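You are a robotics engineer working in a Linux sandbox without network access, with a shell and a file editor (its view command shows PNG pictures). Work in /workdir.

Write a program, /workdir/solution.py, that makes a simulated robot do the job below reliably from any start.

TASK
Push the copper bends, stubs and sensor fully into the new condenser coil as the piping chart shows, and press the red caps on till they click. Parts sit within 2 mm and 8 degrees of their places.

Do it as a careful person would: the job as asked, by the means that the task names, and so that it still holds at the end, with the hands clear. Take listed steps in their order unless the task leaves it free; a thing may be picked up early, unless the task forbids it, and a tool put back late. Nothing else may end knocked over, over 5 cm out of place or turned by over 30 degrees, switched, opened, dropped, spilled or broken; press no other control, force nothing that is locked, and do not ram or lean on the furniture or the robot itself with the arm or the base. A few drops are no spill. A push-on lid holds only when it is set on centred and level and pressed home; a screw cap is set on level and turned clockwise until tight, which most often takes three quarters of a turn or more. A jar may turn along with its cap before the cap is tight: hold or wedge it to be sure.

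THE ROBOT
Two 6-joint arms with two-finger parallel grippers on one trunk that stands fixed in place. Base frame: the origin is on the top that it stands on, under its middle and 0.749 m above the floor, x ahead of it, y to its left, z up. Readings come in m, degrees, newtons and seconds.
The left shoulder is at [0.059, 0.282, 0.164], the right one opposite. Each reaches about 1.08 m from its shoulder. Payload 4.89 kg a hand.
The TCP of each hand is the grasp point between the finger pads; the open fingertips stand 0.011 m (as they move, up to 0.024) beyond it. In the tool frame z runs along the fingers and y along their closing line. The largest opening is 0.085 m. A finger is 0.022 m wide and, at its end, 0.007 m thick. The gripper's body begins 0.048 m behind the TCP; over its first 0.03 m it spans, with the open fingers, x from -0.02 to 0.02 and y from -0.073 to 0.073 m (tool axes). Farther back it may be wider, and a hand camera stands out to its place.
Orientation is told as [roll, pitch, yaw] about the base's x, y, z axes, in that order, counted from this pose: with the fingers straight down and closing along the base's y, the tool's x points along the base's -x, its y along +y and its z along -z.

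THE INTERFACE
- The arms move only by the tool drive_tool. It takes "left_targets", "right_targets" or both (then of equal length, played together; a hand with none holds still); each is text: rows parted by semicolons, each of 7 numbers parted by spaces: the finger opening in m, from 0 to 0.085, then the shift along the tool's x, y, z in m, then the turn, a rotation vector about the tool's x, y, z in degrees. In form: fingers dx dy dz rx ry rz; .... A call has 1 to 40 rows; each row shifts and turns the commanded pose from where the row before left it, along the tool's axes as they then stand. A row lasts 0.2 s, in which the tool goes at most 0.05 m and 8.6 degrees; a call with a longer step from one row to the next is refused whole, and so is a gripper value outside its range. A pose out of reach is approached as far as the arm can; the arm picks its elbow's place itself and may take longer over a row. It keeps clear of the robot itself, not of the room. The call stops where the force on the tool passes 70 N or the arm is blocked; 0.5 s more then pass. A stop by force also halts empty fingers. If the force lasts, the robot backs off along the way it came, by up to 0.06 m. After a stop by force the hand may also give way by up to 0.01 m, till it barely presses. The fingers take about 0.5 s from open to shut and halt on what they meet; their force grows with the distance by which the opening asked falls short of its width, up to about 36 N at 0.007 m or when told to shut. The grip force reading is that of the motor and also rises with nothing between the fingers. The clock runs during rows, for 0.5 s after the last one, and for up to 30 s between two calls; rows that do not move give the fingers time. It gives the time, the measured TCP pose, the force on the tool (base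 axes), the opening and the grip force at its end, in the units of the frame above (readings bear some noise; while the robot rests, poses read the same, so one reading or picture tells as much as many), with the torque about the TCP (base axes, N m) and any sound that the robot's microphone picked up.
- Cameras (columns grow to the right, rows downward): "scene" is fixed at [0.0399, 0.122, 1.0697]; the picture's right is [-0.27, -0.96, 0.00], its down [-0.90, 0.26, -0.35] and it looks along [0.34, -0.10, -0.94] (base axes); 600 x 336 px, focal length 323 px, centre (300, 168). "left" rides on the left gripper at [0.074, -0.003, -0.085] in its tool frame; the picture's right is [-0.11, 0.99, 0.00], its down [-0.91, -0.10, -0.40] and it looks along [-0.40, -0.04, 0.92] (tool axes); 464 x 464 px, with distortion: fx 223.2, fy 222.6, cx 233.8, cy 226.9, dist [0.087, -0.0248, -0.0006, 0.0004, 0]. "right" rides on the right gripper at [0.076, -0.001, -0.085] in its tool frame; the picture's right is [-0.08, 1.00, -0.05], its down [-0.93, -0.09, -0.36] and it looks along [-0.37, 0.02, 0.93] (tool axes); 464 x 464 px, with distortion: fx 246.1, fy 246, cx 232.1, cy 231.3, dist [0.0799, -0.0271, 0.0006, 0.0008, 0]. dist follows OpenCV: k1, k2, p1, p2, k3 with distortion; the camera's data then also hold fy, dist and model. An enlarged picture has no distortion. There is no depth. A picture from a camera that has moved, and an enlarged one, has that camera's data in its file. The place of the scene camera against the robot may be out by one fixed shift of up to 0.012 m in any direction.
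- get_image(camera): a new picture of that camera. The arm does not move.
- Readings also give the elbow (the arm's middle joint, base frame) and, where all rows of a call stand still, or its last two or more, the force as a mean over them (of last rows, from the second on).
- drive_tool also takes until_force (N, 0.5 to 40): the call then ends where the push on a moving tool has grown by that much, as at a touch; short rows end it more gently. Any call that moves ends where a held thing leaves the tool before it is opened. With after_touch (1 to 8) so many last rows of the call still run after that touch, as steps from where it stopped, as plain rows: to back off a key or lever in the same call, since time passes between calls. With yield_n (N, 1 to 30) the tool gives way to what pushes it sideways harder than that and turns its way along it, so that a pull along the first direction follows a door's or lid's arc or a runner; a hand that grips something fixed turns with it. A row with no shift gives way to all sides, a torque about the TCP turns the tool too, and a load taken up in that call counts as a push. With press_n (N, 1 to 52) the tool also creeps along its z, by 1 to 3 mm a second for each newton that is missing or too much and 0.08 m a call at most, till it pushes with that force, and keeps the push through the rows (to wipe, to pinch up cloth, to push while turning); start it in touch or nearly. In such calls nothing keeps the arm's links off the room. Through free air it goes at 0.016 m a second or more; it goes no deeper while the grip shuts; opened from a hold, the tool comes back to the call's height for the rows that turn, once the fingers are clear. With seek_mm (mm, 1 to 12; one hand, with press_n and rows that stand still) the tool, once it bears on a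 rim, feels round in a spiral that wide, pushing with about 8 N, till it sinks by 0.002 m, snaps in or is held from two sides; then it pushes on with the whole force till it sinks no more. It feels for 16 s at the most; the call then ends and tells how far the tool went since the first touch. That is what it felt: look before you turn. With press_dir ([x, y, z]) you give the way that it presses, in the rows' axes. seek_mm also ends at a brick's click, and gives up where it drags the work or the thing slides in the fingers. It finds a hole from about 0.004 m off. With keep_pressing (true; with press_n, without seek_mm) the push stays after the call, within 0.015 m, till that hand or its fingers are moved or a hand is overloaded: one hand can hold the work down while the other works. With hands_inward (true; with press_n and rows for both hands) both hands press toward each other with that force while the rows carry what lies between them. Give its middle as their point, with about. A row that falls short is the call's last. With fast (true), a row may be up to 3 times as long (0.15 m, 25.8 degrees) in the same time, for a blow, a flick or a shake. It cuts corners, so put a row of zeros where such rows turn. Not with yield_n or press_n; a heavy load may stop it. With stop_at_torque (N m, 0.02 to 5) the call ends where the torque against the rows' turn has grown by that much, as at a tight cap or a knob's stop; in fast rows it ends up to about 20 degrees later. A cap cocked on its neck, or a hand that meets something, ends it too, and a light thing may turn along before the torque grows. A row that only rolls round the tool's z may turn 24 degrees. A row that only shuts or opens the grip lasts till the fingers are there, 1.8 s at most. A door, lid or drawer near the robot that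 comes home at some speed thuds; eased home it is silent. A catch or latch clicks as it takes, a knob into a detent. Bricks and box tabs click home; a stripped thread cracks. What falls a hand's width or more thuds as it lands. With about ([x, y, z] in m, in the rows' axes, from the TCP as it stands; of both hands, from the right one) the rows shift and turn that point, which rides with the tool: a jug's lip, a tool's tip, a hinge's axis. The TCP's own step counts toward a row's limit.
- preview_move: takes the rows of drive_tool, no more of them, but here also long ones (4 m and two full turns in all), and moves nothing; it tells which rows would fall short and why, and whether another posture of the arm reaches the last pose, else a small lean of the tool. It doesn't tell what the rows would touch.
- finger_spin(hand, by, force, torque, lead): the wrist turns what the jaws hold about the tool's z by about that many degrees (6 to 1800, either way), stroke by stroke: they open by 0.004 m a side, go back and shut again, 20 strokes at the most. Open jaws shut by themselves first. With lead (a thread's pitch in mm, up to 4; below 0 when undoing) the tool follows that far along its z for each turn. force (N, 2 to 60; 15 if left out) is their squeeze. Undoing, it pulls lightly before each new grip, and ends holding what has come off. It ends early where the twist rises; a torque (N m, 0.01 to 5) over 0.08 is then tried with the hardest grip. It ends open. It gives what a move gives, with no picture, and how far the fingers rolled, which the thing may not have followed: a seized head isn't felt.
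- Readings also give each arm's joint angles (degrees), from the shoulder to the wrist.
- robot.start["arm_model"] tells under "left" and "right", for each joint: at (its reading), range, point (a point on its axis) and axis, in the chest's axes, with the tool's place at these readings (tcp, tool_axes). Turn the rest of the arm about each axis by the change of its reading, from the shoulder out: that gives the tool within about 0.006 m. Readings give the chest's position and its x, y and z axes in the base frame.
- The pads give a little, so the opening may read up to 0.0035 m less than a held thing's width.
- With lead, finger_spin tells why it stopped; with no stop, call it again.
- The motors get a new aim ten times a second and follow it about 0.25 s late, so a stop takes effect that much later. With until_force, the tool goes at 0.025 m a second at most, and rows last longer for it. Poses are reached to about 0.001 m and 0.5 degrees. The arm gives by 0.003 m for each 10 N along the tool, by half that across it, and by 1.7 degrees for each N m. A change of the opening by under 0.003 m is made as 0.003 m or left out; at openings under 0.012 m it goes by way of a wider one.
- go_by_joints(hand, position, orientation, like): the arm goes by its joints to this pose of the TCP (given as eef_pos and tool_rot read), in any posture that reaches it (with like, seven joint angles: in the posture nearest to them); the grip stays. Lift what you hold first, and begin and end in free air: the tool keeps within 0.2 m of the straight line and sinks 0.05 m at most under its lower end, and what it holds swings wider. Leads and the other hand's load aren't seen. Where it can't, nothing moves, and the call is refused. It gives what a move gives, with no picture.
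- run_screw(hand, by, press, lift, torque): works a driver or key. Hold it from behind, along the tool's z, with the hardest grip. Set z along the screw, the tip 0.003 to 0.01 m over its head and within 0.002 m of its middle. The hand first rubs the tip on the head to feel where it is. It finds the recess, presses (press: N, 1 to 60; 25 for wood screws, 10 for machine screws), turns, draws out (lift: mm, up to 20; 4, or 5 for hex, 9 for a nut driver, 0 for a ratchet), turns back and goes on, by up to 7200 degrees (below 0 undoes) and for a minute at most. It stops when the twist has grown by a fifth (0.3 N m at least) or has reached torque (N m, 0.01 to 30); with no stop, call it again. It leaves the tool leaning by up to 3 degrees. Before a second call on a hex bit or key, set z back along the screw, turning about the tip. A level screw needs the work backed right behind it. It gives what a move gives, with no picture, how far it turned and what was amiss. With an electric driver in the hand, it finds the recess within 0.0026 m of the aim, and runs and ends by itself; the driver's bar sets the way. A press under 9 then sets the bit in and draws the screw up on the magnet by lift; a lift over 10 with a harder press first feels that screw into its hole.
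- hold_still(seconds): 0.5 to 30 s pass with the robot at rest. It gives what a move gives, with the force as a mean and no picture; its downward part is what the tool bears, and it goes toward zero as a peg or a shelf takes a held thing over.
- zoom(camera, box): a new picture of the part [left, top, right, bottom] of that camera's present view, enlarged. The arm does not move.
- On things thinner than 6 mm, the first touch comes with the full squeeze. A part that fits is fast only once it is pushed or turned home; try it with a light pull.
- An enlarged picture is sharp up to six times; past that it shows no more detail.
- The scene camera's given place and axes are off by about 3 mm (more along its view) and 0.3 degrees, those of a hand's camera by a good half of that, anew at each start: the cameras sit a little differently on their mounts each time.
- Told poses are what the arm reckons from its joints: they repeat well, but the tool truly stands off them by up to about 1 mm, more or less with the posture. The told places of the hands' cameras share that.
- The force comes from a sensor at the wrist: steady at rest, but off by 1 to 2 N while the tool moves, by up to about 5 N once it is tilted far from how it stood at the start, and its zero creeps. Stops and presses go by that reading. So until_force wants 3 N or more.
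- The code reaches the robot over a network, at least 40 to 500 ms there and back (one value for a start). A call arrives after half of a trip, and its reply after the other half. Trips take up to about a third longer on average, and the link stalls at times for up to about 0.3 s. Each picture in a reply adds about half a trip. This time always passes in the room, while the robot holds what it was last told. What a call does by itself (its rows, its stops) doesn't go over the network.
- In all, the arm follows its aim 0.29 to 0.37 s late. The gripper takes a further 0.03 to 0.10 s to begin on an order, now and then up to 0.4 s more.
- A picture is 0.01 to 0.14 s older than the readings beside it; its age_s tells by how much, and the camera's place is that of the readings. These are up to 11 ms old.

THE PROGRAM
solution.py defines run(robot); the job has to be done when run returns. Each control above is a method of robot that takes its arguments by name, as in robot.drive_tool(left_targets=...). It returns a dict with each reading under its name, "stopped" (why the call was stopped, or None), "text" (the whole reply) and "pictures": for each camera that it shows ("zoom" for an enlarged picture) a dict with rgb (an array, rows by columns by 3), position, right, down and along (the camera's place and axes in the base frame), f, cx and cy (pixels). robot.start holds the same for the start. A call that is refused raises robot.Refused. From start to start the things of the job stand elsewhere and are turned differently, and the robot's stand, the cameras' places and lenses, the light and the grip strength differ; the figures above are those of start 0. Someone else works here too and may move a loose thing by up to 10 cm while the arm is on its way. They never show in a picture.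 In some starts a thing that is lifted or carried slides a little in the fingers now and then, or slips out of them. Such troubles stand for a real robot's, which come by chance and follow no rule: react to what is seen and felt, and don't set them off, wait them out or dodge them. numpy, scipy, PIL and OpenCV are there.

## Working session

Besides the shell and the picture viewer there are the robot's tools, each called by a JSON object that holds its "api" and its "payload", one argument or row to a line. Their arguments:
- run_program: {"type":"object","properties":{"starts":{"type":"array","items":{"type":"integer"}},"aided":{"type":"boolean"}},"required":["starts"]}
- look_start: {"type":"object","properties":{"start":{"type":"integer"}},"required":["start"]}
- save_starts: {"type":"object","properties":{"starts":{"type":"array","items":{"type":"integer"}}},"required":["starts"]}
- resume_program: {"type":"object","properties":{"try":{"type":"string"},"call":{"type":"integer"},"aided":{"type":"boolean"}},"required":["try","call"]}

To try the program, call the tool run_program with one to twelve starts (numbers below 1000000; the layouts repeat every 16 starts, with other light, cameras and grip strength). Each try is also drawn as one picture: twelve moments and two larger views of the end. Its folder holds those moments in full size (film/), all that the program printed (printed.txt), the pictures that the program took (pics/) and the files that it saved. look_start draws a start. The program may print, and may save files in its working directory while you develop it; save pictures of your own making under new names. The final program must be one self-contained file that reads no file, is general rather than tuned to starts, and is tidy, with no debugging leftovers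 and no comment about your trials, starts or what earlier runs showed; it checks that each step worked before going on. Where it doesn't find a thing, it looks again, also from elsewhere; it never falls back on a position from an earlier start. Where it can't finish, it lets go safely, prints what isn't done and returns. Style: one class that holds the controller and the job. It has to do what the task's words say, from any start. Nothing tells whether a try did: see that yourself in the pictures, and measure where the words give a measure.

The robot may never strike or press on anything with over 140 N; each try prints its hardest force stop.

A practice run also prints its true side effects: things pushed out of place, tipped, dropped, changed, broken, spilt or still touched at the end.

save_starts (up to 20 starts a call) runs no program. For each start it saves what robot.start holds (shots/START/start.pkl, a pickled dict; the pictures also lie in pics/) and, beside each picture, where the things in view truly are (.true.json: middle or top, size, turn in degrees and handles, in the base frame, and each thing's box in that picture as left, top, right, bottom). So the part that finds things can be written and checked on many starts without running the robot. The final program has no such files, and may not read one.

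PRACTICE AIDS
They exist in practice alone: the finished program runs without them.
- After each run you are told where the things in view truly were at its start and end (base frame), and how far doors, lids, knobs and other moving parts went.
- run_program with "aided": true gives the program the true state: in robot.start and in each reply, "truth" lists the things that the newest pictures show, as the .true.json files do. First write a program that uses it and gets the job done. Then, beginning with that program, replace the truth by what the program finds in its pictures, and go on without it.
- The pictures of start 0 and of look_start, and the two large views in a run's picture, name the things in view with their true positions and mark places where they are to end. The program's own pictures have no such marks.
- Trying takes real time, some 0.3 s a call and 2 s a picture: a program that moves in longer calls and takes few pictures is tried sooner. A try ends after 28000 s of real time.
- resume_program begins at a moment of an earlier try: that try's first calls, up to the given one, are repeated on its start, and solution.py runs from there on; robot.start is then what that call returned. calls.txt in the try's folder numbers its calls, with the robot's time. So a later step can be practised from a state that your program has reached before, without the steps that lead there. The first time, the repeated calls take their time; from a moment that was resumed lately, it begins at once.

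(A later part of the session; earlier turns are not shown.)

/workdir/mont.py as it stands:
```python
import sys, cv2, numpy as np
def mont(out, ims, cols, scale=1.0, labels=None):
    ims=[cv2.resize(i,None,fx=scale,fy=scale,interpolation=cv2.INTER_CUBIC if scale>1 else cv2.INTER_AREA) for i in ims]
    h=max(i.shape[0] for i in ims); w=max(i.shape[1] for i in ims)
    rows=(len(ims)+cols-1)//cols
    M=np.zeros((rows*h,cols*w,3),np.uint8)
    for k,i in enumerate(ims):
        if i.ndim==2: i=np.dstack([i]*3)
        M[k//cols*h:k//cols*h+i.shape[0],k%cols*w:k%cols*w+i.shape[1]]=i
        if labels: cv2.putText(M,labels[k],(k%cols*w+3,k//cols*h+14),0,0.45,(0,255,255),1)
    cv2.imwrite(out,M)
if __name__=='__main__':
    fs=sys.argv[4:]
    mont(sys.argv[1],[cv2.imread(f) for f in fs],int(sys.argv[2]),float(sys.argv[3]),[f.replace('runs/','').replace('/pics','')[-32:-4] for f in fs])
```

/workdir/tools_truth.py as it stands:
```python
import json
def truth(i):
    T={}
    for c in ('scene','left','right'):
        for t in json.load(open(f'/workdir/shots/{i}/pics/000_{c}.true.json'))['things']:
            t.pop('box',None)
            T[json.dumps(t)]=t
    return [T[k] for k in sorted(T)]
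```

```bash
cd /workdir/dev; sed -n 1300,1807p main.py
```

```text
        return RuntimeError(message)

    def look_at_held(self, hand):
        """The other hand's picture of this one's fingers, placed in the tool frame by their outline."""
        point = np.array([0, 0, 0.03])
        view = self.look(OTHER[hand], apply(self.tool(hand), point))
        view.camera = inv(self.tool(hand)) @ self.coil[hand] @ inv(self.coil[OTHER[hand]]) @ view.camera
        gains, bench = self.tone[OTHER[hand], "zoom"]
        self.mark_colours(view, point, gains, min(bench, 0.15))
        coloured = np.maximum(view.warm, view.blue)
        shade = np.percentile(view.light, 70) - view.light
        view.seen = 1 - ramp(shade, 0.3, 0.5) * (1 - coloured)
        eye, cells = view.camera[:3, 3], grid(np.arange(-25, 105), np.arange(-170, 171)) * 0.0003
        plane = cells @ np.array([[0, 0, 1], unit(np.cross(eye, [0, 0, 1]))])
        fingers = crossed(eye, plane[:, 32:-32] - eye, finger_solids(self.state[hand + "_opening"]))
        votes = sample((2 * ramp(shade, 0.1, 0.25) - 1) * (1 - coloured), project(view, plane))
        score = cv2.matchTemplate(votes, 2 * fingers.astype(np.float32) - 1, cv2.TM_CCORR)
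        view.camera = pose(plane[0, 32] - plane[0, blurred(score, 1.5).argmax()]) @ view.camera
        return view

    def fit_held(self, views):
        """The part in the fingers, which may have slid and swung between the pads."""
        pinch, near = pose((0, 0, 0.018)), np.arange(-0.012, 0.0125, 0.001)
        guesses = [(self.held.kind, pinch @ pose(turn=(0, swing, 0)) @ inv(pinch) @ self.held.pose)
                   for swing in range(-48, 49, 8)]
        found = self.fits(guesses, grid(near, 0, near).reshape(1, -1, 3), views,
                          (0.004, 0.0005, 0.004, 2, 10, 2))
        return max(found, key=lambda fit: fit.quality)

    def measure_held(self, hand):
        """Shows the part to the other hand, which measures how it sits in the fingers."""
        watcher, side, held = OTHER[hand], SIDE[hand], self.held
        beside = downward((0, -side * 0.34, -0.005), 90 * side, -64)
        offsets = lattice((0, -0.04, 0.04), side * np.arange(-0.08, 0.25, 0.04), (0, 0.04))
        posts = [(25 * abs(offset).sum(), self.work @ pose(offset + [0.12, side * 0.04, 0.24]) @ beside)
                 for offset in offsets]
        self.set_gap(watcher, WIDE)
        post, views, yaws = self.easiest(watcher, posts, WIDE, 0.015), [], (35, -35, 145, -145)
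        for _ in range(2):
            shows = [(0, post @ inv(beside) @ downward((0, 0, 0), yaw)) for yaw in yaws]
            show = self.easiest(hand, shows, 0, 0.02)
            moves = [(watcher, post), (hand, show)]
            for either, goal in 2 * (moves if self.route(watcher, post) else moves[::-1]):
                if not self.stands_at(either, goal):
                    self.travel(either, goal)
            views.append(self.look_at_held(hand))
            yaw = turn_of(inv(self.work) @ show @ DOWN)[2]
            yaws = (-yaw, 180 - yaw)
        fit = self.fit_held(views)
        if fit.quality < 0.5:
            raise RuntimeError(f"the {NAME[held.kind]} is not seen well in the fingers")
        # A slide along the fingers that shows at every pick is really a difference between the arms.
        if not held.measured:
            self.slides[hand].append((self.middle(fit) - self.middle(held))[2])
        held.pose, held.measured = raised(fit.pose, -np.median(self.slides[hand])), True

    # ------------------------------------------------------------------ choosing grips

    def grips(self, kind, frame):
        """The ways to take a resting part by either hand, cheapest first."""
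        found = []
        for cost, hold, point, width in holds(kind, self.scale):
            tool = frame @ hold
            if abs(tool[2, 1]) > 0.35 or tool[2, 2] > -0.45:
                continue
            cost += 3 * (1 + tool[2, 2]) + 3 * abs(tool[2, 1])
            for hand in SIDE:
                joints = joints_for(hand, tool)
                if joints is not None:
                    strain = abs(joints[5] - joints[0]) / 300 + max(75 - joints[2], 0) / 12
                    on_its_side = SIDE[hand] * (tool[1, 3] + self.work[1, 3] / 2)
                    price = cost + strain - 3 * on_its_side + 0.3 * (hand != self.worker)
                    grip = SimpleNamespace(hand=hand, tool=tool, hold=inv(hold), point=point, drift=(0, 0),
                                           width=width, gap=round(width + JAW_SPARE, 3))
                    grip.cost = price + 3 * sum(alike(grip, other) for other in self.tried)
                    found.append(grip)
        return sorted(found, key=lambda grip: grip.cost)

    @staticmethod
    def way_out(choice):
        """Poses on the way up from a grip: between the jaws at first, then drifting as it says."""
        start = 0.012 * (np.array([0, 0, 1]) - choice.tool[2, 1] * choice.tool[:3, 1])
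        return [choice.tool] + [pose(start + height * np.r_[choice.drift, 1]) @ choice.tool
                                for height in (0, 0.012, 0.028, 0.048)]

    def room(self, choice, solids, need=LEAST_ROOM):
        """The least clearance on the way to and from a grip, or one that is less than needed."""
        joints = joints_for(choice.hand, choice.tool)
        least = -1.0 if joints is None else 0.002 * abs(joints - JOINT_RANGE).min()
        for tool in self.way_out(choice):
            if least >= need:
                least = min(least, self.clearance(choice.hand, tool, choice.gap, solids))
        return least

    def eased(self, grip, kind, solids):
        """The grip turned and shifted a little, to where it has most room."""
        pad, pinch = pose(apply(grip.hold, grip.point)), pose(grip.point)
        on_a_round = kind not in SPAN or grip.point[0] != 0
        limits = [20 * on_a_round, 10, 0.003, 0.8, 0.8]

        def altered(amounts):
            spin, pitch, aside, *drift = np.tanh(amounts) * limits
            hold = (pad @ pose((aside, 0, 0), (0, pitch, 0)) @ inv(pad) @ grip.hold
                    @ pinch @ pose(turn=(0, 0, spin)) @ inv(pinch))
            changes = {"tool": grip.tool @ grip.hold @ inv(hold), "hold": hold, "drift": drift}
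            return SimpleNamespace(**{**vars(grip), **changes})

        def crowding(amounts):
            way = self.way_out(altered(amounts))
            rooms = [self.clearance(grip.hand, tool, grip.gap, solids) for tool in way]
            return np.logaddexp.reduce(np.array(rooms) / -0.001) + 0.02 * amounts @ amounts

        simplex = np.vstack([np.zeros(5), 0.4 * np.eye(5)])
        return altered(minimize(crowding, simplex[0], method="Nelder-Mead",
                                options={"initial_simplex": simplex, "maxfev": 120}).x)

    def tight_grips(self, kind, grips, solids):
        """The roomiest of these grips that are unlike each other, each eased."""
        chosen = []
        for grip in sorted(grips, key=lambda grip: -self.clearance(grip.hand, grip.tool, grip.gap, solids)):
            if len(chosen) < 14 and not any(alike(grip, other) for other in chosen):
                chosen.append(grip)
        return sorted((self.eased(grip, kind, solids) for grip in chosen), key=lambda grip: grip.cost)

    def cheapest(self, choices, solids, need=LEAST_ROOM, usable=None):
        """Of choices sorted by cost, the best once lack of room is counted in; None if none fits."""
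        best, least = None, np.inf
        for choice in choices:
            if choice.cost >= least:
                break
            room = self.room(choice, solids, need)
            cost = choice.cost + 3 * max(1 - room / 0.008, 0) ** 2
            if room >= need and cost < least and (usable is None or usable(choice)):
                best, least = choice, cost
        return best

    def placings(self, grip, targets, lean):
        """The tool poses that put a gripped part at these (cost, pose, slot), cheapest first."""
        found, offset = [], inv(grip.hold)
        for cost, frame, slot in targets:
            tool = raised(frame @ offset, 0 if slot else 0.002)
            steep = -tool[2, 2] > math.cos(math.radians(lean)) and abs(tool[2, 1]) < 0.2
            joints = joints_for(grip.hand, tool) if steep else None
            if joints is not None:
                price = cost + abs(joints[5] - joints[0]) / 200 + abs(joints[4] - 90) / 60
                found.append(SimpleNamespace(hand=grip.hand, tool=tool, pose=frame, slot=slot, cost=price,
                                             drift=(0, 0), gap=round(grip.width + 0.007, 3)))
        return sorted(found, key=lambda placing: placing.cost)

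    def way_in(self, search, grip, need=LEAST_ROOM):
        """How a part so gripped goes into an open slot, or None."""
        targets = [(-6 * SIDE[grip.hand] * slot.pose[1, 3], self.seat(grip.hand, slot) @ spin, slot)
                   for slot in self.open_slots(search.kind) for spin in self.shape(search.kind).spins]
        return self.cheapest(self.placings(grip, targets, 56), search.solids, need)

    def free_spots(self, solids):
        """A few roomy places on the bench, each with the room round it."""
        spots = apply(self.work, lattice(np.arange(-0.14, 0.25, 0.02), np.arange(-0.36, 0.41, 0.02), 0))
        worth, found = np.minimum(distances(spots, solids), 0.09), []
        worth[norm(abs(spots[:, :2]) - abs(SHOULDER[:2]), axis=1) < 0.27] = 0
        while worth.max() > 0.04 and len(found) < 6:
            found.append((spots[worth.argmax()], worth.max()))
            worth[norm(spots - found[-1][0], axis=1) < 0.12] = 0
        return found

    def leading_on(self, search, choices, need, key, onward):
        """The cheapest choice from which there is a way onward; each key is looked into only once."""
        def usable(choice):
            if key(choice) not in search.known:
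                search.known[key(choice)] = onward(choice)
            return search.known[key(choice)]

        hopeful = (choice for choice in choices if search.known.get(key(choice), True))
        return self.cheapest(hopeful, search.solids, need, usable)

    def way_down(self, search, grip, moves, need=LEAST_ROOM):
        """How to set a gripped part on free bench, so many moves from its slot (0: anyhow), or None."""
        kind, body = search.kind, self.shape(search.kind)
        if moves == 0:
            height = max(apply(grip.hold, body.skin)[:, 2].max(), fingertip(0) + 0.002)
            stances = [pose((0, 0, height), turn) @ DOWN @ grip.hold for turn in ALL_ROUND[::2]]
        else:
            stances = [pose(turn=turn) for turn in ALL_ROUND[::2]]
            stances += [lying @ spin for lying in self.stances(kind, 45)[-8:] for spin in body.spins]
        here = self.aim[grip.hand][:3, 3]
        targets = [(norm(spot - here) - 20 * room - 4 * stance[2, 2], pose(spot) @ stance, None)
                   for spot, room in search.spots for stance in stances]

        def onward(rest):
            return moves == 0 or self.way_up(search, self.grips(kind, rest.pose), moves, search.spare)

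        return self.leading_on(search, self.placings(grip, targets, 68), need,
                               lambda rest: (moves, signature(kind, rest.pose)), onward)

    def way_up(self, search, grips, moves, need=LEAST_ROOM):
        """The best of the grips from which a resting part gets into a slot in so many moves, or None."""
        def onward(grip):
            if moves == 1:
                return self.way_in(search, grip, search.spare / 3)
            return self.way_down(search, grip, moves - 1, search.spare)

        return self.leading_on(search, grips, need,
                               lambda grip: (moves, signature(search.kind, grip.hold), grip.hand), onward)

    def searches(self, kind, solids):
        """Searches for a way into a slot, with their numbers of moves: first those with room to spare."""
        roomy, tight = (SimpleNamespace(kind=kind, solids=solids, spots=self.free_spots(solids),
                                        spare=spare, known={}) for spare in (0.0075, 0.003))
        return (roomy, 1), (roomy, 2), (tight, 1), (roomy, 3), (tight, 2)

    def plan_grip(self, part):
        """The grip with which a resting part's way into a slot begins, or None."""
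        solids, grips = self.obstacles(but=part), self.grips(part.kind, part.pose)
        searches = self.searches(part.kind, solids)
        best = self.way_up(searches[0][0], grips, 1, 0.003)
        if best is None:
            grips = sorted(grips + self.tight_grips(part.kind, grips, solids), key=lambda grip: grip.cost)
        for search, moves in searches:
            best = best or self.way_up(search, grips, moves)
        return best

    def plan_drag(self, part):
        """How shut fingertips can draw a part towards open bench: the hand, its pose and the shift."""
        solids, skin = self.obstacles(but=part), apply(part.pose, self.shape(part.kind).skin[::5])

        def crowding(shift):
            gaps = [distances(skin + share * shift, solids).min() for share in (0.2, 0.4, 0.7, 1)]
            headroom = distances(skin + shift + [0, 0, 0.08], solids).min()
            return -20 * min(min(gaps) + 0.001, 0) - min(gaps[-1], 0.02) - headroom

        offsets = skin - skin[:, None]
        overtopped = ((norm(offsets[..., :2], axis=2) < 0.01) & (offsets[..., 2] > 0.001)).any(1)
        touches, crest = [], skin[~overtopped]
        for lean in np.linspace(0, 60, 3000):
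            towards, yaw = self.random.uniform(0, 360, 2)
            leaning = pose(self.random.choice(crest), (0, 0, towards)) @ pose(turn=(lean, 0, 0))
            tool = leaning @ downward((0, 0, 0), yaw)
            touches.append(tool @ pose((*np.tanh(10 * tool[2, :2]) * [0.011, 0.007], -fingertip(0))))
        touches = [(hand, tool) for tool in touches for hand in SIDE
                   if self.clearance(hand, tool, 0, solids) > 0.003]
        for shift in sorted((pose(turn=turn)[:3, 0] * 0.04 for turn in ALL_ROUND), key=crowding)[:6]:
            for hand, tool in touches:
                if all(self.clearance(hand, pose(share * step) @ tool, 0, solids) > 0.003
                       for share in (1, 0.5) for step in (shift, shift + [0, 0, 0.04])):
                    return hand, tool, shift
        raise RuntimeError(f"the {NAME[part.kind]} cannot be reached where it is")

    # ------------------------------------------------------------------ handling one part

    def spans(self, hand, width):
        return -0.0035 < self.state[hand + "_opening"] - width < 0.005

    def check_grip(self):
        hand, held = self.worker, self.held
        fallen = "left the tool" in str(self.state["stopped"])
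        if self.spans(hand, held.width) and not fallen:
            return
        self.aim = {either: self.tool(either) for either in SIDE}
        held.width = self.state[hand + "_opening"]
        if fallen or held.width < 0.003:
            self.held = None
        raise self.missing(f"the {NAME[held.kind]} has slipped")

    def pick(self, part, grip):
        hand, solids = grip.hand, self.obstacles(but=part)
        self.worker = hand
        self.tried.append(grip)
        self.set_gap(hand, grip.gap)
        self.travel(hand, self.way_out(grip)[-1], [grip.tool])
        view = self.look_down(hand, self.middle(part), 0.05)
        frame = self.refine(part.kind, part.pose, [view], np.array([0.002, 0.002, 1e-5, 0.01, 0.01, 1]))
        if len(self.edges(part.kind, frame, view, 0.002)[0]) < 25:
            frame = part.pose
        elif self.sharpness(part.kind, frame, [view]) < 0.35:
            raise self.missing(f"the {NAME[part.kind]} is no longer where it was")
        way = [frame @ inv(part.pose) @ tool for tool in self.way_out(grip)]
        part.blocked = not self.follow(hand, way[-2::-1], until_force=10)
        if part.blocked:
            raise RuntimeError(f"the fingers met something on their way to the {NAME[part.kind]}")
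        self.set_gap(hand, 0)
        if not self.spans(hand, grip.width):
            self.set_gap(hand, grip.gap)
            raise self.missing(f"the fingers missed the {NAME[part.kind]}")
        self.held = SimpleNamespace(kind=part.kind, pose=inv(self.tool(hand)) @ frame, width=grip.width,
                                    measured=False)
        self.parts = [other for other in self.parts if other is not part]
        load, gap = self.load(hand), round(grip.width, 3)

        def lift(shift):
            return [pose((*shift, 0)) @ tool for tool in way[1:]]

        def ease(shift):
            room = min(self.clearance(hand, tool, gap, solids, load=load) for tool in lift(shift)[1:])
            return min(room, 0.005) - norm(shift) / 10

        shift = max(lattice((0, -0.006, 0.006), (0, -0.006, 0.006)), key=ease)
        self.go(hand, raised(way[0], 0.003), *lift(shift))

    def drag(self, part):
        """Slides a part out of a corner or a heap in which the fingers cannot close on it."""
        hand, tool, shift = self.plan_drag(part)
        self.set_gap(hand, 0)
        self.travel(hand, raised(pose(shift) @ tool, 0.04), [tool])
        zero = self.force(hand)
        if self.follow(hand, [raised(pose(0.2 * shift) @ tool, 0.02), raised(tool, 0.004)], until_force=5):
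            self.feel_down(hand, raised(tool, -0.005), 3)
        self.press(hand, zero + 6)
        self.follow(hand, [pose(shift) @ self.aim[hand]], 0.003, until_force=15)
        self.back_off(hand, 0.04)
        self.mishaps.append(self.middle(part))
        part.pose, part.examined, part.blocked = pose(0.7 * shift) @ part.pose, False, False

    def let_go(self, hand, gap, height):
        self.set_gap(hand, gap)
        self.held = None
        self.back_off(hand, height)

    def set_down(self, rest):
        hand, kind = rest.hand, self.held.kind
        self.travel(hand, raised(rest.tool, 0.05), [rest.tool])
        self.go(hand, raised(rest.tool, 0.003), until_force=8)
        self.feel_down(hand, raised(rest.tool, -0.007), 3)
        self.parts.append(loose_part(kind, rest.pose, 1.0))
        self.let_go(hand, rest.gap + 0.006, 0.06)

    def insert(self, placing):
        """Leads the part in as far as its tight fit and lets go; False if it would not enter."""
        hand, tool, depth = placing.hand, placing.tool, DEPTH[placing.slot.kind]
        above = raised(tool, depth + 0.03)
        self.travel(hand, above, [tool])

        def push(force):
            goal = raised(self.aim[hand], tool[2, 3] - self.aim[hand][2, 3] - 0.007)
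            return self.feel_down(hand, goal, force) - 0.007

        if self.follow(hand, [raised(tool, depth + 0.002)], until_force=8):
            left = push(8)
            if left > 0.004:
                left = push(16)
            if abs(left - depth) < 0.003:
                way = [float(v) for v in -self.aim[hand][2, :3]]
                self.drive(hand, [STILL] * 3, press_n=18, press_dir=way, seek_mm=4)
                self.aim[hand] = self.tool(hand)
                left = push(16)
            if depth - 0.0045 < left < depth - 0.0015:
                left = push(30)
            if -0.003 < left < depth - 0.003:
                placing.slot.filled = True
                crown = placing.pose[2, 3] + HEIGHT[placing.slot.kind]
                self.let_go(hand, placing.gap, crown + fingertip(0) + 0.022 - tool[2, 3])
                return True
        self.back_off(hand, above[2, 3] - self.aim[hand][2, 3], 0.01)
        return False

    def press_home(self, hand, slot):
        """Presses on the part with the shut fingertips, and checks how deep it then sits."""
        top = apply(self.seat(hand, slot), (0, 0, HEIGHT[slot.kind] * self.scale + fingertip(0)))
        yaw = turn_of(self.seat(hand, slot))[2]
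        hover, solids = DEPTH[slot.kind] + 0.004, self.obstacles()
        tools = [downward(top + [0, 0, hover], yaw + turn) for turn in range(0, 360, 15)]
        # To press, the arm aims deeper than it gets, and it takes no aim that is too close to itself.
        choices = [(3 * (self.clearance(hand, raised(tool, -hover - 0.022), 0, trunk()) < 0), tool)
                   for tool in tools]

        def has_room_below(tool):
            return self.clearance(hand, raised(tool, 0.004 - hover), 0, solids) > 0.002

        above = self.easiest(hand, choices, 0, 0.008, has_room_below)
        self.set_gap(hand, 0)
        self.travel(hand, above, [raised(above, -hover)])
        zero = self.force(hand)
        self.follow(hand, [raised(above, -hover - 0.004)], 0.0025, until_force=5)
        proud = self.tool(hand)[2, 3] - top[2]
        caps_home = sum(other.home for other in self.slots if other.kind == "cap")
        for force in PRESS_FORCES:
            if not slot.home and -0.0025 < proud < DEPTH[slot.kind] - 0.002:
                proud = self.press(hand, zero + force) - top[2]
                clicked = slot.kind != "cap" or self.clicks > caps_home
                slot.home = clicked and -0.0025 < proud < SEATED_WITHIN
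        self.back_off(hand, 0.05)
        slot.filled = proud > -0.0025
        if not slot.filled:
            raise self.missing(f"no {NAME[slot.kind]} is felt at {slot.label}")
        if not slot.home:
            raise RuntimeError(f"the {NAME[slot.kind]} at {slot.label} does not go home")

    def present_grip(self):
        return SimpleNamespace(hand=self.worker, hold=self.held.pose, width=self.held.width)

    def handle(self, part, kinds):
        """Brings a part into its slot, or to a free spot where it can be gripped better."""
        grip = self.cheapest(self.grips(part.kind, part.pose), self.obstacles(but=part))
        hand = grip.hand if grip else "left" if part.pose[1, 3] > 0 else "right"
        self.examine(OTHER[hand] if self.failures(self.middle(part)) == 1 else hand, part)
        if part.kind not in kinds or not self.open_slots(part.kind):
            return
        grip = None if part.blocked and part.quality < 0.75 else self.plan_grip(part)
        if grip is None:
            self.drag(part)
            return
        self.pick(part, grip)
        search, _ = self.searches(part.kind, self.obstacles())[0]
        for _ in range(3):
            self.measure_held(self.worker)
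            placing = self.way_in(search, self.present_grip())
            if placing is None:
                break
            if self.insert(placing):
                self.press_home(self.worker, placing.slot)
                return
        self.put_aside()

    def put_aside(self):
        searches = self.searches(self.held.kind, self.obstacles())
        for search, moves in (*searches[:3], (searches[0][0], 0)):
            rest = self.way_down(search, self.present_grip(), moves)
            if rest:
                self.set_down(rest)
                return
        raise RuntimeError(f"there is no room to set the {NAME[self.held.kind]} down")

    def recover(self):
        """After a step that failed: lifts the hands out of the work and frees them."""
        for hand in SIDE:
            if self.tool(hand)[2, 3] < self.work[2, 3] + 0.2:
                self.follow(hand, [raised(self.aim[hand], 0.05)], 0.02, until_force=20)
        if self.held is not None:
            self.put_aside()

    # ------------------------------------------------------------------ the job

    def prepare(self):
        for hand in SIDE:
            x, y, z = self.aim[hand][:3, 3]
            self.go(hand, raised(self.aim[hand], max(0.38 - z, 0)), downward((min(x, 0.45), y, 0.38)))
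        coil = self.find_coil()
        for hand in ("right", "left"):
            self.place_coil(hand, coil)
            coil = self.calibrate(hand, coil)
        self.worker = "left"
        self.read_chart()

    def attempt(self, step, *arguments):
        try:
            step(*arguments)
            return True
        except (RuntimeError, ValueError, cv2.error) as trouble:
            print("Setback:", trouble)
            return False

    def failures(self, place):
        return sum(norm(place - mishap) < 0.02 for mishap in self.mishaps)

    def next_step(self, kinds, thorough):
        """The step that brings this stage on, its arguments and its place; None if there is none.

        A thorough search also takes a close look at what seemed to be parts of other kinds.
        """
        for slot in self.slots:
            place = (self.work @ slot.pose)[:3, 3]
            if slot.kind in kinds and slot.filled and not slot.home and self.failures(place) < 3:
                hands = sorted(SIDE, key=lambda hand: -SIDE[hand] * place[1])
                return self.press_home, (hands[self.failures(place) % 2], slot), place
        wanted = [kind for kind in kinds if self.open_slots(kind)]
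        choice = [part for part in self.parts if part.quality > 0 and self.failures(self.middle(part)) < 3
                  and part.kind in (wanted if part.examined else NAME if thorough else kinds)]
        if not wanted or not choice:
            return None
        part = min(choice, key=lambda part: 2 * self.failures(self.middle(part)) + (part.pose[2, 2] < 0.9)
                   + 5 * max(0.6 - part.quality, 0) + 2 * (abs(part.pose[1, 3] - self.work[1, 3]) > 0.42)
                   - SIDE[self.worker] * part.pose[1, 3])
        return self.handle, (part, kinds), self.middle(part)

    def do_stage(self, kinds):
        slots = [slot for slot in self.slots if slot.kind in kinds and not slot.home]
        self.mishaps, self.tried, searches = [], [], 0
        for _ in range(45 + 4 * len(slots)):
            if self.held is not None:
                self.attempt(self.recover)
                continue
            wanted = any(self.open_slots(kind) for kind in kinds)
            if wanted and not self.surveyed:
                self.attempt(self.survey)
            found = self.next_step(kinds, searches == 2)
            if found is None:
                if not wanted or searches == 3:
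                    return
                searches, self.surveyed = searches + 1, False
            elif not self.attempt(found[0], *found[1]):
                self.mishaps.append(found[2])
                self.attempt(self.recover)

    def run(self):
        if self.attempt(self.prepare):
            for kinds in STAGES:
                self.do_stage(kinds)
        self.attempt(self.recover)
        for hand in SIDE:
            self.attempt(self.park, hand)
        undone = [f"{NAME[slot.kind]} at {slot.label}" for slot in self.slots if not slot.home]
        if undone or not self.slots:
            print("Not done:", ", ".join(undone) or "no part is fitted")
        else:
            print("All parts are pressed home.")


def run(robot):
    CoilFitter(robot).run()
```

```bash
cd /workdir/dev; ls; cat decoy.py; cat reg.py; cat regc.py; cat ed.py; cat build.sh; cat resume_tail.py
```

```text
base.py
blue.npy
blue.py
blue2.py
build.sh
c1.py
c2.py
chartw.py
chartw2.py
corner.py
cover.py
decoy.py
drops.py
e1.py
e2.py
e3.py
e4.py
ed.py
fin.py
fing.py
hooks.py
lay.pkl
lg.sh
main.py
main_v1.py
main_v2.py
main_v3.py
main_v4.py
main_v5.py
main_v6.py
main_v7.py
main_v8.py
main_v9.py
mklay.py
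mkres.py
off.py
ortho.py
p1.py
p2.py
pic.py
red.py
reg.py
reg_new.pk
reg_old.pk
regc.py
resume_tail.py
show.py
show2.py
show3.py
sim.py
spot.py
sum.sh
t1.py
t10.py
t11.py
t12.py
t2.py
t3.py
t4.py
t5.py
t6.py
t7.py
t8.py
t9.py
u.py
votes.py
w1.py
w2.py
why.py
why2.py
x1.py
x2.py
from off import *
from multiprocessing import Pool
def one(f):
    c,d=undump(f); r=d.get('result')
    if r is None or r.quality>.74 or r.quality<.25: return None
    try: c,d=load(f)
    except Exception as e: return None
    r=c.fit_resting(d['point'],d['views']); p=c.middle(r)
    t=min(d['truth'],key=lambda t:norm(t['centre']-p),default=None); name=t['name'] if t and norm(t['centre']-p)<.025 else None
    red=np.mean([sample(v.red,project(v,apply(r.pose,c.shape(r.kind).skin[::7]))).mean() for v in d['views']])
    return f[8:-8],len(d['views']),r.kind,round(float(r.quality),2),'agr %.2f sharp %.2f red %.2f'%(c.agreement(r.kind,r.pose,d['views']),c.sharpness(r.kind,r.pose,d['views']),red),round(r.pose[2,2],1),np.round(apply(inv(c.work),p)*1000),name
if __name__=='__main__':
    fs=sorted(sum((glob.glob(f'../runs/{a}/*_fit.pkl') for a in sys.argv[1:]),[]))
    R=[r for r in Pool(2).imap(one,fs) if r]
    print('REAL');  [print(*r) for r in sorted(R,key=lambda r:r[3]) if r[-1] in KN and (r[3]<.68 or KN[r[-1]]!=r[2])]
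    print('OTHER'); [print(*r) for r in sorted(R,key=lambda r:-r[3]) if r[-1] not in KN and r[3]>.47]
"""reg.py tag runs..: store results of all fits for comparing"""
from off import *
from multiprocessing import Pool
def one(f):
    c,d=load(f)
    if '_held' in f:
        r=c.fit_held(d['views']); p=apply(c.tool(c.worker),c.middle(r))
    else:
        r=c.fit_resting(d['point'],d['views']); p=c.middle(r)
    L=[t for t in d['truth'] if t['name'] in KN]; t=min(L,key=lambda t:norm(t['centre']-p),default=None)
    t=t if t and norm(t['centre']-p)<.025 else None
    return f[8:-4],(r.kind,float(r.quality),p,r.pose,t)
if __name__=='__main__':
    fs=sorted(sum((glob.glob(f'../runs/{a}/*_fit.pkl')+glob.glob(f'../runs/{a}/*_held.pkl') for a in sys.argv[2:]),[]))
    pickle.dump(dict(Pool(2).imap(one,fs)),open(f'reg_{sys.argv[1]}.pk','wb'))
from off import *
A,B=[pickle.load(open(f'reg_{t}.pk','rb')) for t in sys.argv[1:3]]
S={}
for f in A:
    a,b=A[f],B[f]
    if (a[4] or b[4] or max(a[1],b[1])>.5) and (a[0]!=b[0] or abs(a[1]-b[1])>.08 or norm(a[2]-b[2])>.001 or a[3][:3,2]@b[3][:3,2]<.997):
        print(f,a[0],'%.2f'%a[1],b[0],'%.2f'%b[1],mm(b[2]-a[2]),'%.0f'%np.degrees(np.arccos(min(1,a[3][:3,2]@b[3][:3,2]))),(KN[b[4]['name']],mm(b[2]-b[4]['centre'])) if b[4] else None)
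    if a[4] and b[4] and a[1]>.5: S.setdefault((f[:11],f[-4:]),[]).append([a[1],b[1],*(a[2]-a[4]['centre'])*1000,*(b[2]-b[4]['centre'])*1000])
for k,v in S.items():
    v=np.array(v); print(*k,len(v),v[:,:2].mean(0).round(3),v[:,:2].min(0).round(2),norm(v[:,2:5].std(0)).round(2),norm(v[:,5:].std(0)).round(2))
class Ed:
    def __init__(s,f='/workdir/dev/main.py'): s.f=f; s.s=open(f).read()
    def rep(s,a,b,n=1):
        assert s.s.count(a)==n,(s.s.count(a),a); s.s=s.s.replace(a,b)
    def span(s,a,b,new):
        assert s.s.count(a)==1,(s.s.count(a),a); i=s.s.index(a); j=s.s.index(b,i+len(a)); s.s=s.s[:i]+new+s.s[j:]
    def fn(s,name,new):
        """replace the def (with its decorators) of this name"""
        import ast
        n=[n for n in ast.walk(ast.parse(s.s)) if isinstance(n,ast.FunctionDef) and n.name==name and (n.col_offset==4)==(new.startswith('    ') or new=='') and n.col_offset<=4]
        assert len(n)==1,(name,len(n)); n=n[0]; L=s.s.split('\n')
        a=min([n.lineno]+[d.lineno for d in n.decorator_list])-1
        L[a:n.end_lineno+(new=='')]=new.rstrip('\n').split('\n') if new else []; s.s='\n'.join(L)
    def save(s):
        compile(s.s,s.f,'exec'); open(s.f,'w').write(s.s)
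#!/bin/bash
# build.sh [python statement appended]
cd /workdir; cat dev/main.py dev/hooks.py > solution.py; echo "$1" >> solution.py; python3 -m py_compile solution.py

def run(robot):
    import base64, zlib
    d = Dev.__new__(Dev); d.__dict__.update(pickle.loads(zlib.decompress(base64.b64decode("eJzFWQlUFEcaHpgDUCIorKIi8kgUdFcihyheBYEEl1FIZGNQ1HEYeuiBuZjpEdEA4wFG7OgCrfFGDVEQPBYRBdTyiAafJ0s0grogaDwIVxSjxuBWT8+gIDAk7mzq8aarq/766//+s6rRcta5D2XpWiLlRrKFEhlFdzhSTExQ5EC5RqZMcBeIFCrMXaaREhKhSiVMoEhrgQoTKeRqQqUREVQmRXJ1lBRpIY9iSDIpPiuFCjCLpFZSMyk3vhmfw+ekUrgFyY0iEpQYvchcPIFa9QUzzybNJlMhISHBL1HT/fBZBBW5KkBbNKmq9pvWJpigmspvKckFe5PEcW5T/GBi9fD3pda3waN7hUPvo/HLa+5UITrwoXnNwxiLD4Dm0bOHrsuvgd8cFiRXDvcHJxsjzuaN9QfWgVekL182wYhR8yaZD7sKWD22ZkAhMUiuShKNExTOw61oXHjfjqjskJwLdrI+S3rSBO1Pcz7bl5MDFlWOeDrE9fnxEcNPWR31rQaz8c/X0OO2RYnvIDpwbPOM+KB3/aHjtZrV4vdq4YNjSwS7/plxfP/8jIIAN3+4fhReRMsJt1m+u9u+d3JqSHa0UEmbEGcHgUOn1s51az2NO7R3NSSHUDE2xtk9gbkjagtse9kEHPsPnc6a7Qc8bVxYoVgYmJRwp8+VkEDgtKW4ZfQ//OBduwOJSEgQ4zEuofYBgKcc+m21SfQHH6nFZJg4DJaUN9r9Wg1A0OKR02h+m7Kdvk9dcm9qb8DgDj1JeP7Ixb0vEEexecCL2UQEzF57bLVXdgComyazv/mzK3xvovMiTlIEGOHTJ7IB0aWsAfU5uQp4vjh8UEWxLxi7PCC9QhYALRy3bDuZpwCnZklbmxBdRu6NxHEHcdg7dXMIhRzTqdOB5CxWKGRUahdOwkYvtsjdvV+5O27flbNbs1haELB6KUgcsI7RAYfkqUVCqVCFAqY3PAI42t1lU5AUM2lJHEhuPK6QYt1K5avf09pqBchITGf2nIr7B3Cczb5tZ8PGPXpigAmWA5rJhQHkawxqtp1/jUFQTww81i0FV8u1OiavMbh53cBAQ2ckuZrxW5JLJxA1RdqESWRKKRYilGFqpVBE55RRM3X5i62KjnxzvxlX6D8+a6XOg1i6wOaJ0GqVsMfIbk27FM776SCwvr2wMWtqA5i1+T/VJ5MrQYvfkqcvfrwCmtJ2puXfbQKNaQIz59AD0Nl9zeeut3Lg+awDFzwGXYDDPSdFzSAy4f4r5oKCnErQv/SXW2NCG2B+0nTxMJfyXmYgsQL5QRdymqfopLQV0+1JrJ8X3R7F+unhYXJChfWwbNNG1B7E+umez6TMMk6URN1VtuMyi9yW2O8Lur24ELj89kRTs2UpFFhcGvxJVQQUen46dnRuWHvw6IKEDmQZYxhc2bNRcA1t/fiejDHa7VzJwrJCUMpb6YzzGkBo/NZzE+OqwOPDgRcyi8pB/EiX8+mXm8D2n8vtA9NK4Jl/zU++u2I7mCy6tiN6JgX+LXBLfEkUgORbXgf5TlXA++rgANnwBnghbQu3r2vvjIEnGTFDPyWjTyulTp94ihH958oZs1Uw+sfJ7lVfeuRLXvPAI2BZ7XcbStdvh9+V0AOzDCrXdlS9huTKFBo5YTzjl/1l+cbWls2w76OyH5XIOeXCxxd3ZVVCW3tw9uahQjB0/4askl+bwHjrs33qUjLg9caSLy5GbobOZPBDjncczLmePJ6blw4yrq9YPjanEiqavtqXEdoAnFPqPznidKhX+bTnjB8isYoVpGbBZZPnV95wbYBXS9k25TOq4OONH/01qa0QnOHGrDuOwvB78YBNObf3wnLtvkXx7HxwYkNe+kA7NTyxcEwQ914BrMo+0P9rxyrIfjzn3m6nBqCtnJIQntM7CTWklVIoF0glMolep8HJKPXiDroHSlMihUTK1IOeoAzig0fp6AygXhbl4rM2p93pikdZ2jvcrzCMQwOdYf5U1fT7J4cVdyNqM9AG28EyYVDvlN2jO6SPmxP5Mdp5b0lV3NO6VxLiRN79r2oqDOPQQGeYj4rY94NT3+4lZL1/Wiz39uxteY1XqGIp/ALJFeFCVVcZ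yYxvm8oUxgnGiqt2TmTW/rwD9UCrpL493bwDvtS1arigZTsVeDgbNFXPKgx+9gpLo+69Ggh08xTMmx5+f3FRPUhxrIMvSmoBVcF2LJ9bBp1/o/w87U6Awffgpxl74gAOiS3m2efA0fzLMSsPnWrnx+RxupxjVBBotsku3bskEw1IFYSamod8Rp8lSU6sRB5FkTw5JorFUIcrFUZiUnS6FqsUcsJ5PEVylAp1V1n9lQHbFd6pfXApZeamDas7GeAVncAt/2/aW8ndGvCHhcUDswYX9a5o8cQSqRQhWEVycIUMo1ahYmAoBbdJS5FCik42aB6vIy0ZbB4eFH7XFLjUmtJB+Q0n/ie48J9W4Q0dsbBF6NyN1+Etf470C3RWg39QerwZGYAXKRTFOnu+nfpB5w07AehGwLdVP/4cr4thm6H09KcI/5bar23Xvo+JtK8PahNpH6UwXEFn5zqynz6Kx+jgGIvlfH1Cfc4k4je2149DA51h/GREkdO0+2dMBCdmGO1IdaQNg8VzDPP0MgLGYq6918hd6ZM7675jaDfDjnQslsqkkWEAozeMN2MYbxMZZtLG+qHKhwdN5WccQiiVvuZm4xg0xizTpkehr99vJFFDXW/rhNa0aDpZxofBMs4Ilj0dNF7TTUGoAXs6WYbJAFn/HywTGCzjTYvFRKW8ExZfBouvaSPGVFh8O6Qyj7EMmAmmDRgTG8ZWD8ZTX2SMHVnessqYGI0NA0JvGaPHXyNVRv/ebZUx1fGXp8bkaoVKd5AncMw5HqMT9R86y/y9MmKp9fpvuj0KG5Ow1XW02VZtwe9CgpFcJbpf0rcwdFPBpFFUCIIklURh+m+O86ggw0oh7vD6m4bk0ZdUDGFnkxZqjWohlqCm+GakJdPX3X54IqlEFIuGWaSFTKLGhUrdVlxCJUHzqMdTCeVRChlF2jP/cmFe3QVKtAzdFklbgSAak2MqIaFQCUToh8qkYtKRB5H2AkGkhHhzlrTrxEkU7eONtvw4IAg9M6kUirlrvtNhdTsBOtMRQkL3aTtmG9onzbZOuG7X4fnhVmM+XD/b+9COISRbIhdRaba56kWBR72Whi8b8svEG1Vf+mvIPrhQLdBI5ISXJ43Yku5i0UhDfJaGHNJBrE6bDxUIlAmLBBo5g1sQhmFRYVicBpPrvu7GfE0jtu40Guyy8yE7hHEwFp/Vhc8xn981Rj+/21rU+7X5TPQJ3coqCNm9eFMZ7SN8zij0m0pF0hojzWIpvoXG/b9Xh8jo"))))
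    d.robot = Rec(robot); d.state = d.robot.hold_still(seconds=0.5)
    d.aim = {h: d.tool(h) for h in SIDE}; d.gap = {h: round(min(d.state[h + "_opening"], WIDE), 3) for h in SIDE}
    for s in d.slots: s.filled = s.home = s.kind == "short" and s.label != "front 4-back 4"
    try: d.do_stage(("short",))
    except KeyError: pass
    print(sum(s.home for s in d.slots)); raise KeyError
```

```bash
cd /workdir/dev; cat hooks.py; cat off.py; cat sum.sh; ls ../runs | tail -30; nproc
```

```text
# ---- development hooks (not part of the final program)
import pickle, time, traceback, copy
np.set_printoptions(precision=4, suppress=True, linewidth=220)
TN = {"short": "short return", "tall": "tall cross", "necked": "necked", "collared": "collared", "sensor": "coil sensor", "cap": "dust cap"}
LOG = []
MAXSET, MAXT = 14, 2000
INJECT = {}; FORCEDRAG = {}
def log(*a):
    LOG.append(' '.join(str(x) for x in a))
    open('log.txt', 'a').write(LOG[-1] + '\n')
def mm(v): return np.round(np.asarray(v) * 1000, 1)
class Rec:
    def __init__(s, r): s.r = r; s.start = r.start; s.Refused = r.Refused; s.truth = r.start.get('truth') or []; s.n = 0; s.pics = 0
    def __getattr__(s, name):
        def f(**kw):
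            rep = getattr(s.r, name)(**kw); s.n += 1
            if name in ('zoom', 'get_image'): s.truth = rep.get('truth') or []; s.pics += 1
            if rep.get('stopped') and 'as much as was asked' not in rep['stopped']: log('   STOP call', s.n, rep['stopped'][:200])
            if name == 'drive_tool':
                ex = [l for l in rep['text'].split('\n') if not l.startswith(('left_', 'right_', 'right joints', 'left joints', 'chest', 't:', 'stopped', 'stops so far', 'hardest press'))]
                if ex: log('   NOTE call', s.n, 't', rep['t'], str(ex)[:300])
            return rep
        return f
def slim(views): return [SimpleNamespace(**{k: ((v * 255).astype(np.uint8) if k == 'seen' else v) for k, v in vars(w).items() if k not in ('warm', 'red', 'blue', 'ground', 'warmth', 'light')}) for w in views]
class Dev(CoilFitter):
    k = 0
    def dump(s, tag, **kw):
        s.k += 1
        kw['self'] = {k: v for k, v in vars(s).items() if k != 'robot'}
        kw['self']['state'] = {k: v for k, v in s.state.items() if k != 'pictures'}
        kw['truth'] = s.robot.truth; kw['call'] = s.robot.n
        kw['self']['lens'] = {k: SimpleNamespace(**dict(vars(v), rgb=np.zeros(v.rgb.shape[:2] + (0,)))) for k, v in s.lens.items()}
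        pickle.dump(kw, open('%03d_%s.pkl' % (s.k, tag), 'wb'))
    def true(s, kind, p):
        c = [t for t in s.robot.truth if TN[kind] in t['name']]
        if not c: return None
        t = min(c, key=lambda t: norm(np.array(t['centre']) - p))
        return t if norm(np.array(t['centre']) - p) < 0.03 else None
    def cmp(s, kind, T):
        p = apply(T, s.shape(kind).middle); t = s.true(kind, p)
        tilt = np.degrees(np.arccos(np.clip(T[2, 2], -1, 1))); yaw = np.degrees(np.arctan2(T[1, 0], T[0, 0]))
        o = f'{kind} at {mm(p)} tilt {tilt:.1f}'
        if t: o += f' ERR {mm(p - t["centre"])} truetilt {t["tilt"]}' + (f' dyaw {(yaw - t["yaw"] + 90) % 180 - 90:.1f}' if kind in SPAN else '')
        return o
    def fit_coil(s, views, coil, rim_height=None):
        s.dump('coil', views=views, coil=coil, rim=rim_height)
        r = super().fit_coil(views, coil, rim_height); log('coil', r[0], mm(r[1][:3, 3]), turn_of(r[1]), rim_height); return r
    def locate_chart(s, view):
        s.dump('chart', views=[view]); r = super().locate_chart(view); log('chart', apply(inv(s.work), r[0][0, 9:12]), s.decode_chart(r[1]) is not None); return r
    def find_parts(s, views):
        s.dump('survey', views=slim(views)); t = time.process_time()
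        r = super().find_parts(views)
        log('survey', s.k, 'call', s.robot.n, 'cpu %.1f' % (time.process_time() - t))
        for p in r: log('    S %.2f' % p.quality, s.cmp(p.kind, p.pose))
        return r
    def fit_held(s, views):
        r = super().fit_held(views); s.dump('held', views=slim(views), result=r); d = r.pose @ inv(s.held.pose)
        log('  held', s.k, 'q %.2f' % r.quality, 'foot moved', mm((r.pose - s.held.pose)[:3, 3]), np.round(turn_of(d), 1), s.cmp(r.kind, s.tool(s.worker) @ r.pose)); return r
    def fit_resting(s, point, views):
        r = super().fit_resting(point, views); s.dump('fit', views=slim(views), point=point, result=r)
        log('  fit', s.k, len(views), 'q %.2f' % r.quality, s.cmp(r.kind, r.pose)); return r
    def handle(s, part, kinds):
        log('HANDLE', part.kind, mm(s.middle(part)), 'call', s.robot.n, 't', s.state['t'], 'cpu %.0f' % time.process_time())
        return super().handle(part, kinds)
    def pick(s, part, grip):
        log('  pick', grip.hand, 'w', mm(grip.width), 'cost %.1f' % grip.cost, 'tooltilt %.0f' % np.degrees(np.arccos(min(1, -grip.tool[2, 2]))), 'room', mm(s.room(grip, s.obstacles(but=part))), 'q', np.round(joints_for(grip.hand, grip.tool)), 'call', s.robot.n)
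        super().pick(part, grip); log('  picked', mm(s.state[grip.hand + '_opening']), 't', s.state['t'])
    def measure_held(s, hand):
        k = s.held.kind; r = np.random.default_rng(int(s.state['t'] * 100))
        if INJECT.get(k) and not s.held.measured and r.random() < INJECT[k].pop():
            try: way = s.route(hand, s.easiest(hand, [(0, s.work @ downward((0.12, SIDE[hand] * .04, .24), y)) for y in (35, -35, 145, -145)], 0, .02)) or []
            except RuntimeError: way = []
            way = way[:int(r.random() ** 2 * len(way))]
            while way and abs(apply(inv(s.work), way[-1][:3, 3])[0]) < .06 and abs(apply(inv(s.work), way[-1][:3, 3])[1]) < .22: way.pop()
            if way: s.go(hand, *way)
            w = s.held.width; s.held = None; s.set_gap(hand, w + .01); s.drive(hand, np.zeros((3, 6))); s.nset -= 1
            raise s.missing('INJECTED drop of ' + k + ' at %s' % mm(apply(inv(s.work), s.tool(hand)[:3, 3])))
        return super().measure_held(hand)
    def plan_drag(s, part):
        r = super().plan_drag(part); log('  DRAG', r[0], 'tooltilt %.0f' % np.degrees(np.arccos(min(1, -r[1][2, 2]))), mm(r[2]), 'call', s.robot.n); return r
    def plan_grip(s, part):
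        if part.pose[2, 2] < .5 and FORCEDRAG.get(part.kind): FORCEDRAG[part.kind] -= 1; return None
        return super().plan_grip(part)
    def feel_down(s, hand, goal, force):
        r = super().feel_down(hand, goal, force); log('  feel', mm(s.tool(hand)[:3, 3] - (s.tgt if s.tgt is not None else goal)[:3, 3]), s.state[hand + '_wrist_force']); return r
    tgt = None
    def insert(s, placing):
        log('  insert', placing.slot.label, 'tooltilt %.0f' % np.degrees(np.arccos(min(1, -placing.tool[2, 2]))), 'room', mm(s.room(placing, s.obstacles())), 'call', s.robot.n); s.tgt = placing.tool
        try: r = super().insert(placing)
        finally: s.tgt = None
        if not r: log('  INSERT FAILED')
        return r
    def set_down(s, rest):
        log('  SETDOWN', mm(rest.pose[:3, 3]), 'upright' if rest.pose[2, 2] > .9 else 'lying', 'call', s.robot.n); return super().set_down(rest)
    top = None
    def press(s, hand, force):
        a = s.tool(hand)[:3, 3]; c = s.clicks; r = super().press(hand, force)
        if s.top is not None: log('  press', s.pk, hand, 'from', mm(a - s.top), 'to', mm(s.tool(hand)[:3, 3] - s.top), s.state[hand + '_wrist_force'], 'click' if s.clicks > c else '')
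        return r
    def press_home(s, hand, slot):
        s.top = apply(s.seat(hand, slot), (0, 0, HEIGHT[slot.kind] * s.scale + fingertip(0))); s.pk = slot.kind
        try: return super().press_home(hand, slot)
        finally: s.top = None
    nset = 0
    def attempt(s, step, *a):
        if s.nset > MAXSET or s.state['t'] > MAXT: raise KeyError('abort')
        try: step(*a); return True
        except (RuntimeError, ValueError, cv2.error) as e:
            s.nset += 1
            log('SETBACK', e, 'call', s.robot.n, 't', s.state['t'], [f.name for f in traceback.extract_tb(e.__traceback__)][1:]); s.dump('setback'); return False
    def final(s):
        if not s.robot.truth or not s.slots: return
        seen = {}
        for h, y in (('left', 0.1), ('right', -0.1)):
            s.set_gap(h, WIDE); s.travel(h, s.work @ downward((0.0, y, 0.25)))
            for dy in (-0.05, 0.05):
                s.look(h, apply(s.work, (0, y + dy, 0.1)), 0.08)
                for i, sl in enumerate(s.slots):
                    t = s.true(sl.kind, apply(s.work @ sl.pose, s.shape(sl.kind).middle))
                    if t: seen[i] = t
        for i, sl in enumerate(s.slots):
            t = seen.get(i)
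            log('FINAL', sl.kind, sl.label, *((mm(t['centre'] - apply(s.work @ sl.pose, s.shape(sl.kind).middle)), t['tilt'], t['foot_top_z']) if t else ['MISSING']))
def run(robot):
    t = time.time(); d = Dev(Rec(robot))
    try:
        d.run(); log('END', sum(s.home for s in d.slots), 'calls', d.robot.n, 'pics', d.robot.pics, 't', d.state['t'], 'real %.0f cpu %.0f' % (time.time() - t, time.process_time()))
        d.final()
    except Exception:
        log(traceback.format_exc()); print('CRASH'); d.dump('crash')
import sys, os; os.environ['OMP_NUM_THREADS']='1'; os.environ['OPENBLAS_NUM_THREADS']='1'
sys.path[:0]=['/workdir/dev','/workdir']
import pickle, glob, time, json
import main as M
from main import *
from mont import mont
from tools_truth import truth
np.set_printoptions(precision=4, suppress=True, linewidth=220)
def mm(v): return np.round(np.asarray(v) * 1000, 1)
KN={"short return bend":"short","tall crossover bend":"tall","necked liquid stub":"necked","collared gas stub":"collared","blue coil sensor":"sensor","red dust cap":"cap"}
def layout(i):
    P=[]
    for s in range(i%16,56,16):
        for t in truth(s):
            if t['name'] in KN and all(norm(np.array(t['centre'])-p['centre'])>.01 for p in P): P.append(t)
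    return P
def fresh(s):
    return CoilFitter(SimpleNamespace(start=pickle.load(open(f'/workdir/shots/{s}/start.pkl','rb'))))
def undump(f):
    d=pickle.load(open(f,'rb')); c=CoilFitter.__new__(CoilFitter); c.__dict__.update(d['self'])
    if c.chart is not None and c.chart.shape==(4,4): c.board=c.chart; c.chart=moved(c.chart,boxes(CHART))
    for v in d.get('views',[]):
        if hasattr(v,'seen'): v.seen=(v.seen/255).astype(np.float32)
    return c,d
_W={}
def balances(f):
    dd=os.path.dirname(f)
    if dd not in _W:
        L=[undump(g) for g in sorted(glob.glob(dd+'/*_coil.pkl'))]; L=[(c,d) for c,d in L if d['rim'] is not None]
        B={(h,'zoom'):c.tone_of(d['views']) for h,(c,d) in zip(('right','left'),L)}
        c,d=undump(sorted(glob.glob(dd+'/*_survey.pkl'))[0])
        for h in SIDE: B[h,'whole']=c.tone_of([v for v in d['views'] if abs(c.lens[h].focal[0]-v.focal[0])<.01][:2])
        _W[dd]=B
    return _W[dd]
def load(f):
    """undump with the colours marked"""
    c,d=undump(f); c.random=np.random.default_rng(0)
    if not getattr(c,'tone',None): c.tone=balances(f)
    if '_survey' in f:
        for v in d['views']: c.mark_parts(v,v.camera[:3,3]*[1,1,0]+[.075,0,0],*c.tone[min(SIDE,key=lambda h:abs(c.lens[h].focal[0]-v.focal[0])),'whole'])
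    elif '_held' in f:
        for v in d['views']: c.mark_colours(v,np.array([0,0,.03]),c.tone[OTHER[c.worker],'zoom'][0],min(c.tone[OTHER[c.worker],'zoom'][1],.15))
    elif '_fit' in f:
        if 'point' not in d: d['point']=np.mean([apply(fr,c.shape(k).middle) for k,fr in d['guesses']],0)
        h=min(SIDE,key=lambda h:norm((c.tool(h)@c.mount[h]-d['views'][-1].camera)[:3,3]))
        for v in d['views']: c.mark_parts(v,d['point'],*c.tone[h,'zoom'])
    return c,d
#!/bin/bash
# sum.sh NNN[_startX] [width] [lines]: one block per try
for d in /workdir/runs/$1*; do echo "== $(basename $d) $(grep -h ^END $d/log.txt) | home $(grep -c '^FINAL.*\[' $d/log.txt)"; grep -h -E "SETBACK|STOP call|FAILED|DRAG|SETDOWN|Error|NOTE" $d/log.txt | grep -v -e "heard: snap'" -e "it sank" -e "heard: thud" | sed -e "s/'handle', 'handle', //" -e "s/  */ /g" -e "s/SETBACK //" -e "s/ t [0-9.]* / /" -e "s/'//g" -e "s/\(INJECTED.*\) \[measure.*/\1/" | cut -c1-${2:-150} | head -${3:-8}; done
017_start43
017_start45
018_start40
018_start41
018_start44
018_start46
018_start47
018_start48
018_start51
018_start52
018_start53
018_start58
018_start59
018_start62
019_start62
020_start64
020_start65
020_start66
020_start67
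020_start68
020_start69
020_start70
020_start71
020_start72
020_start73
020_start74
020_start75
021_start68
021_start69
022_start69
2
```

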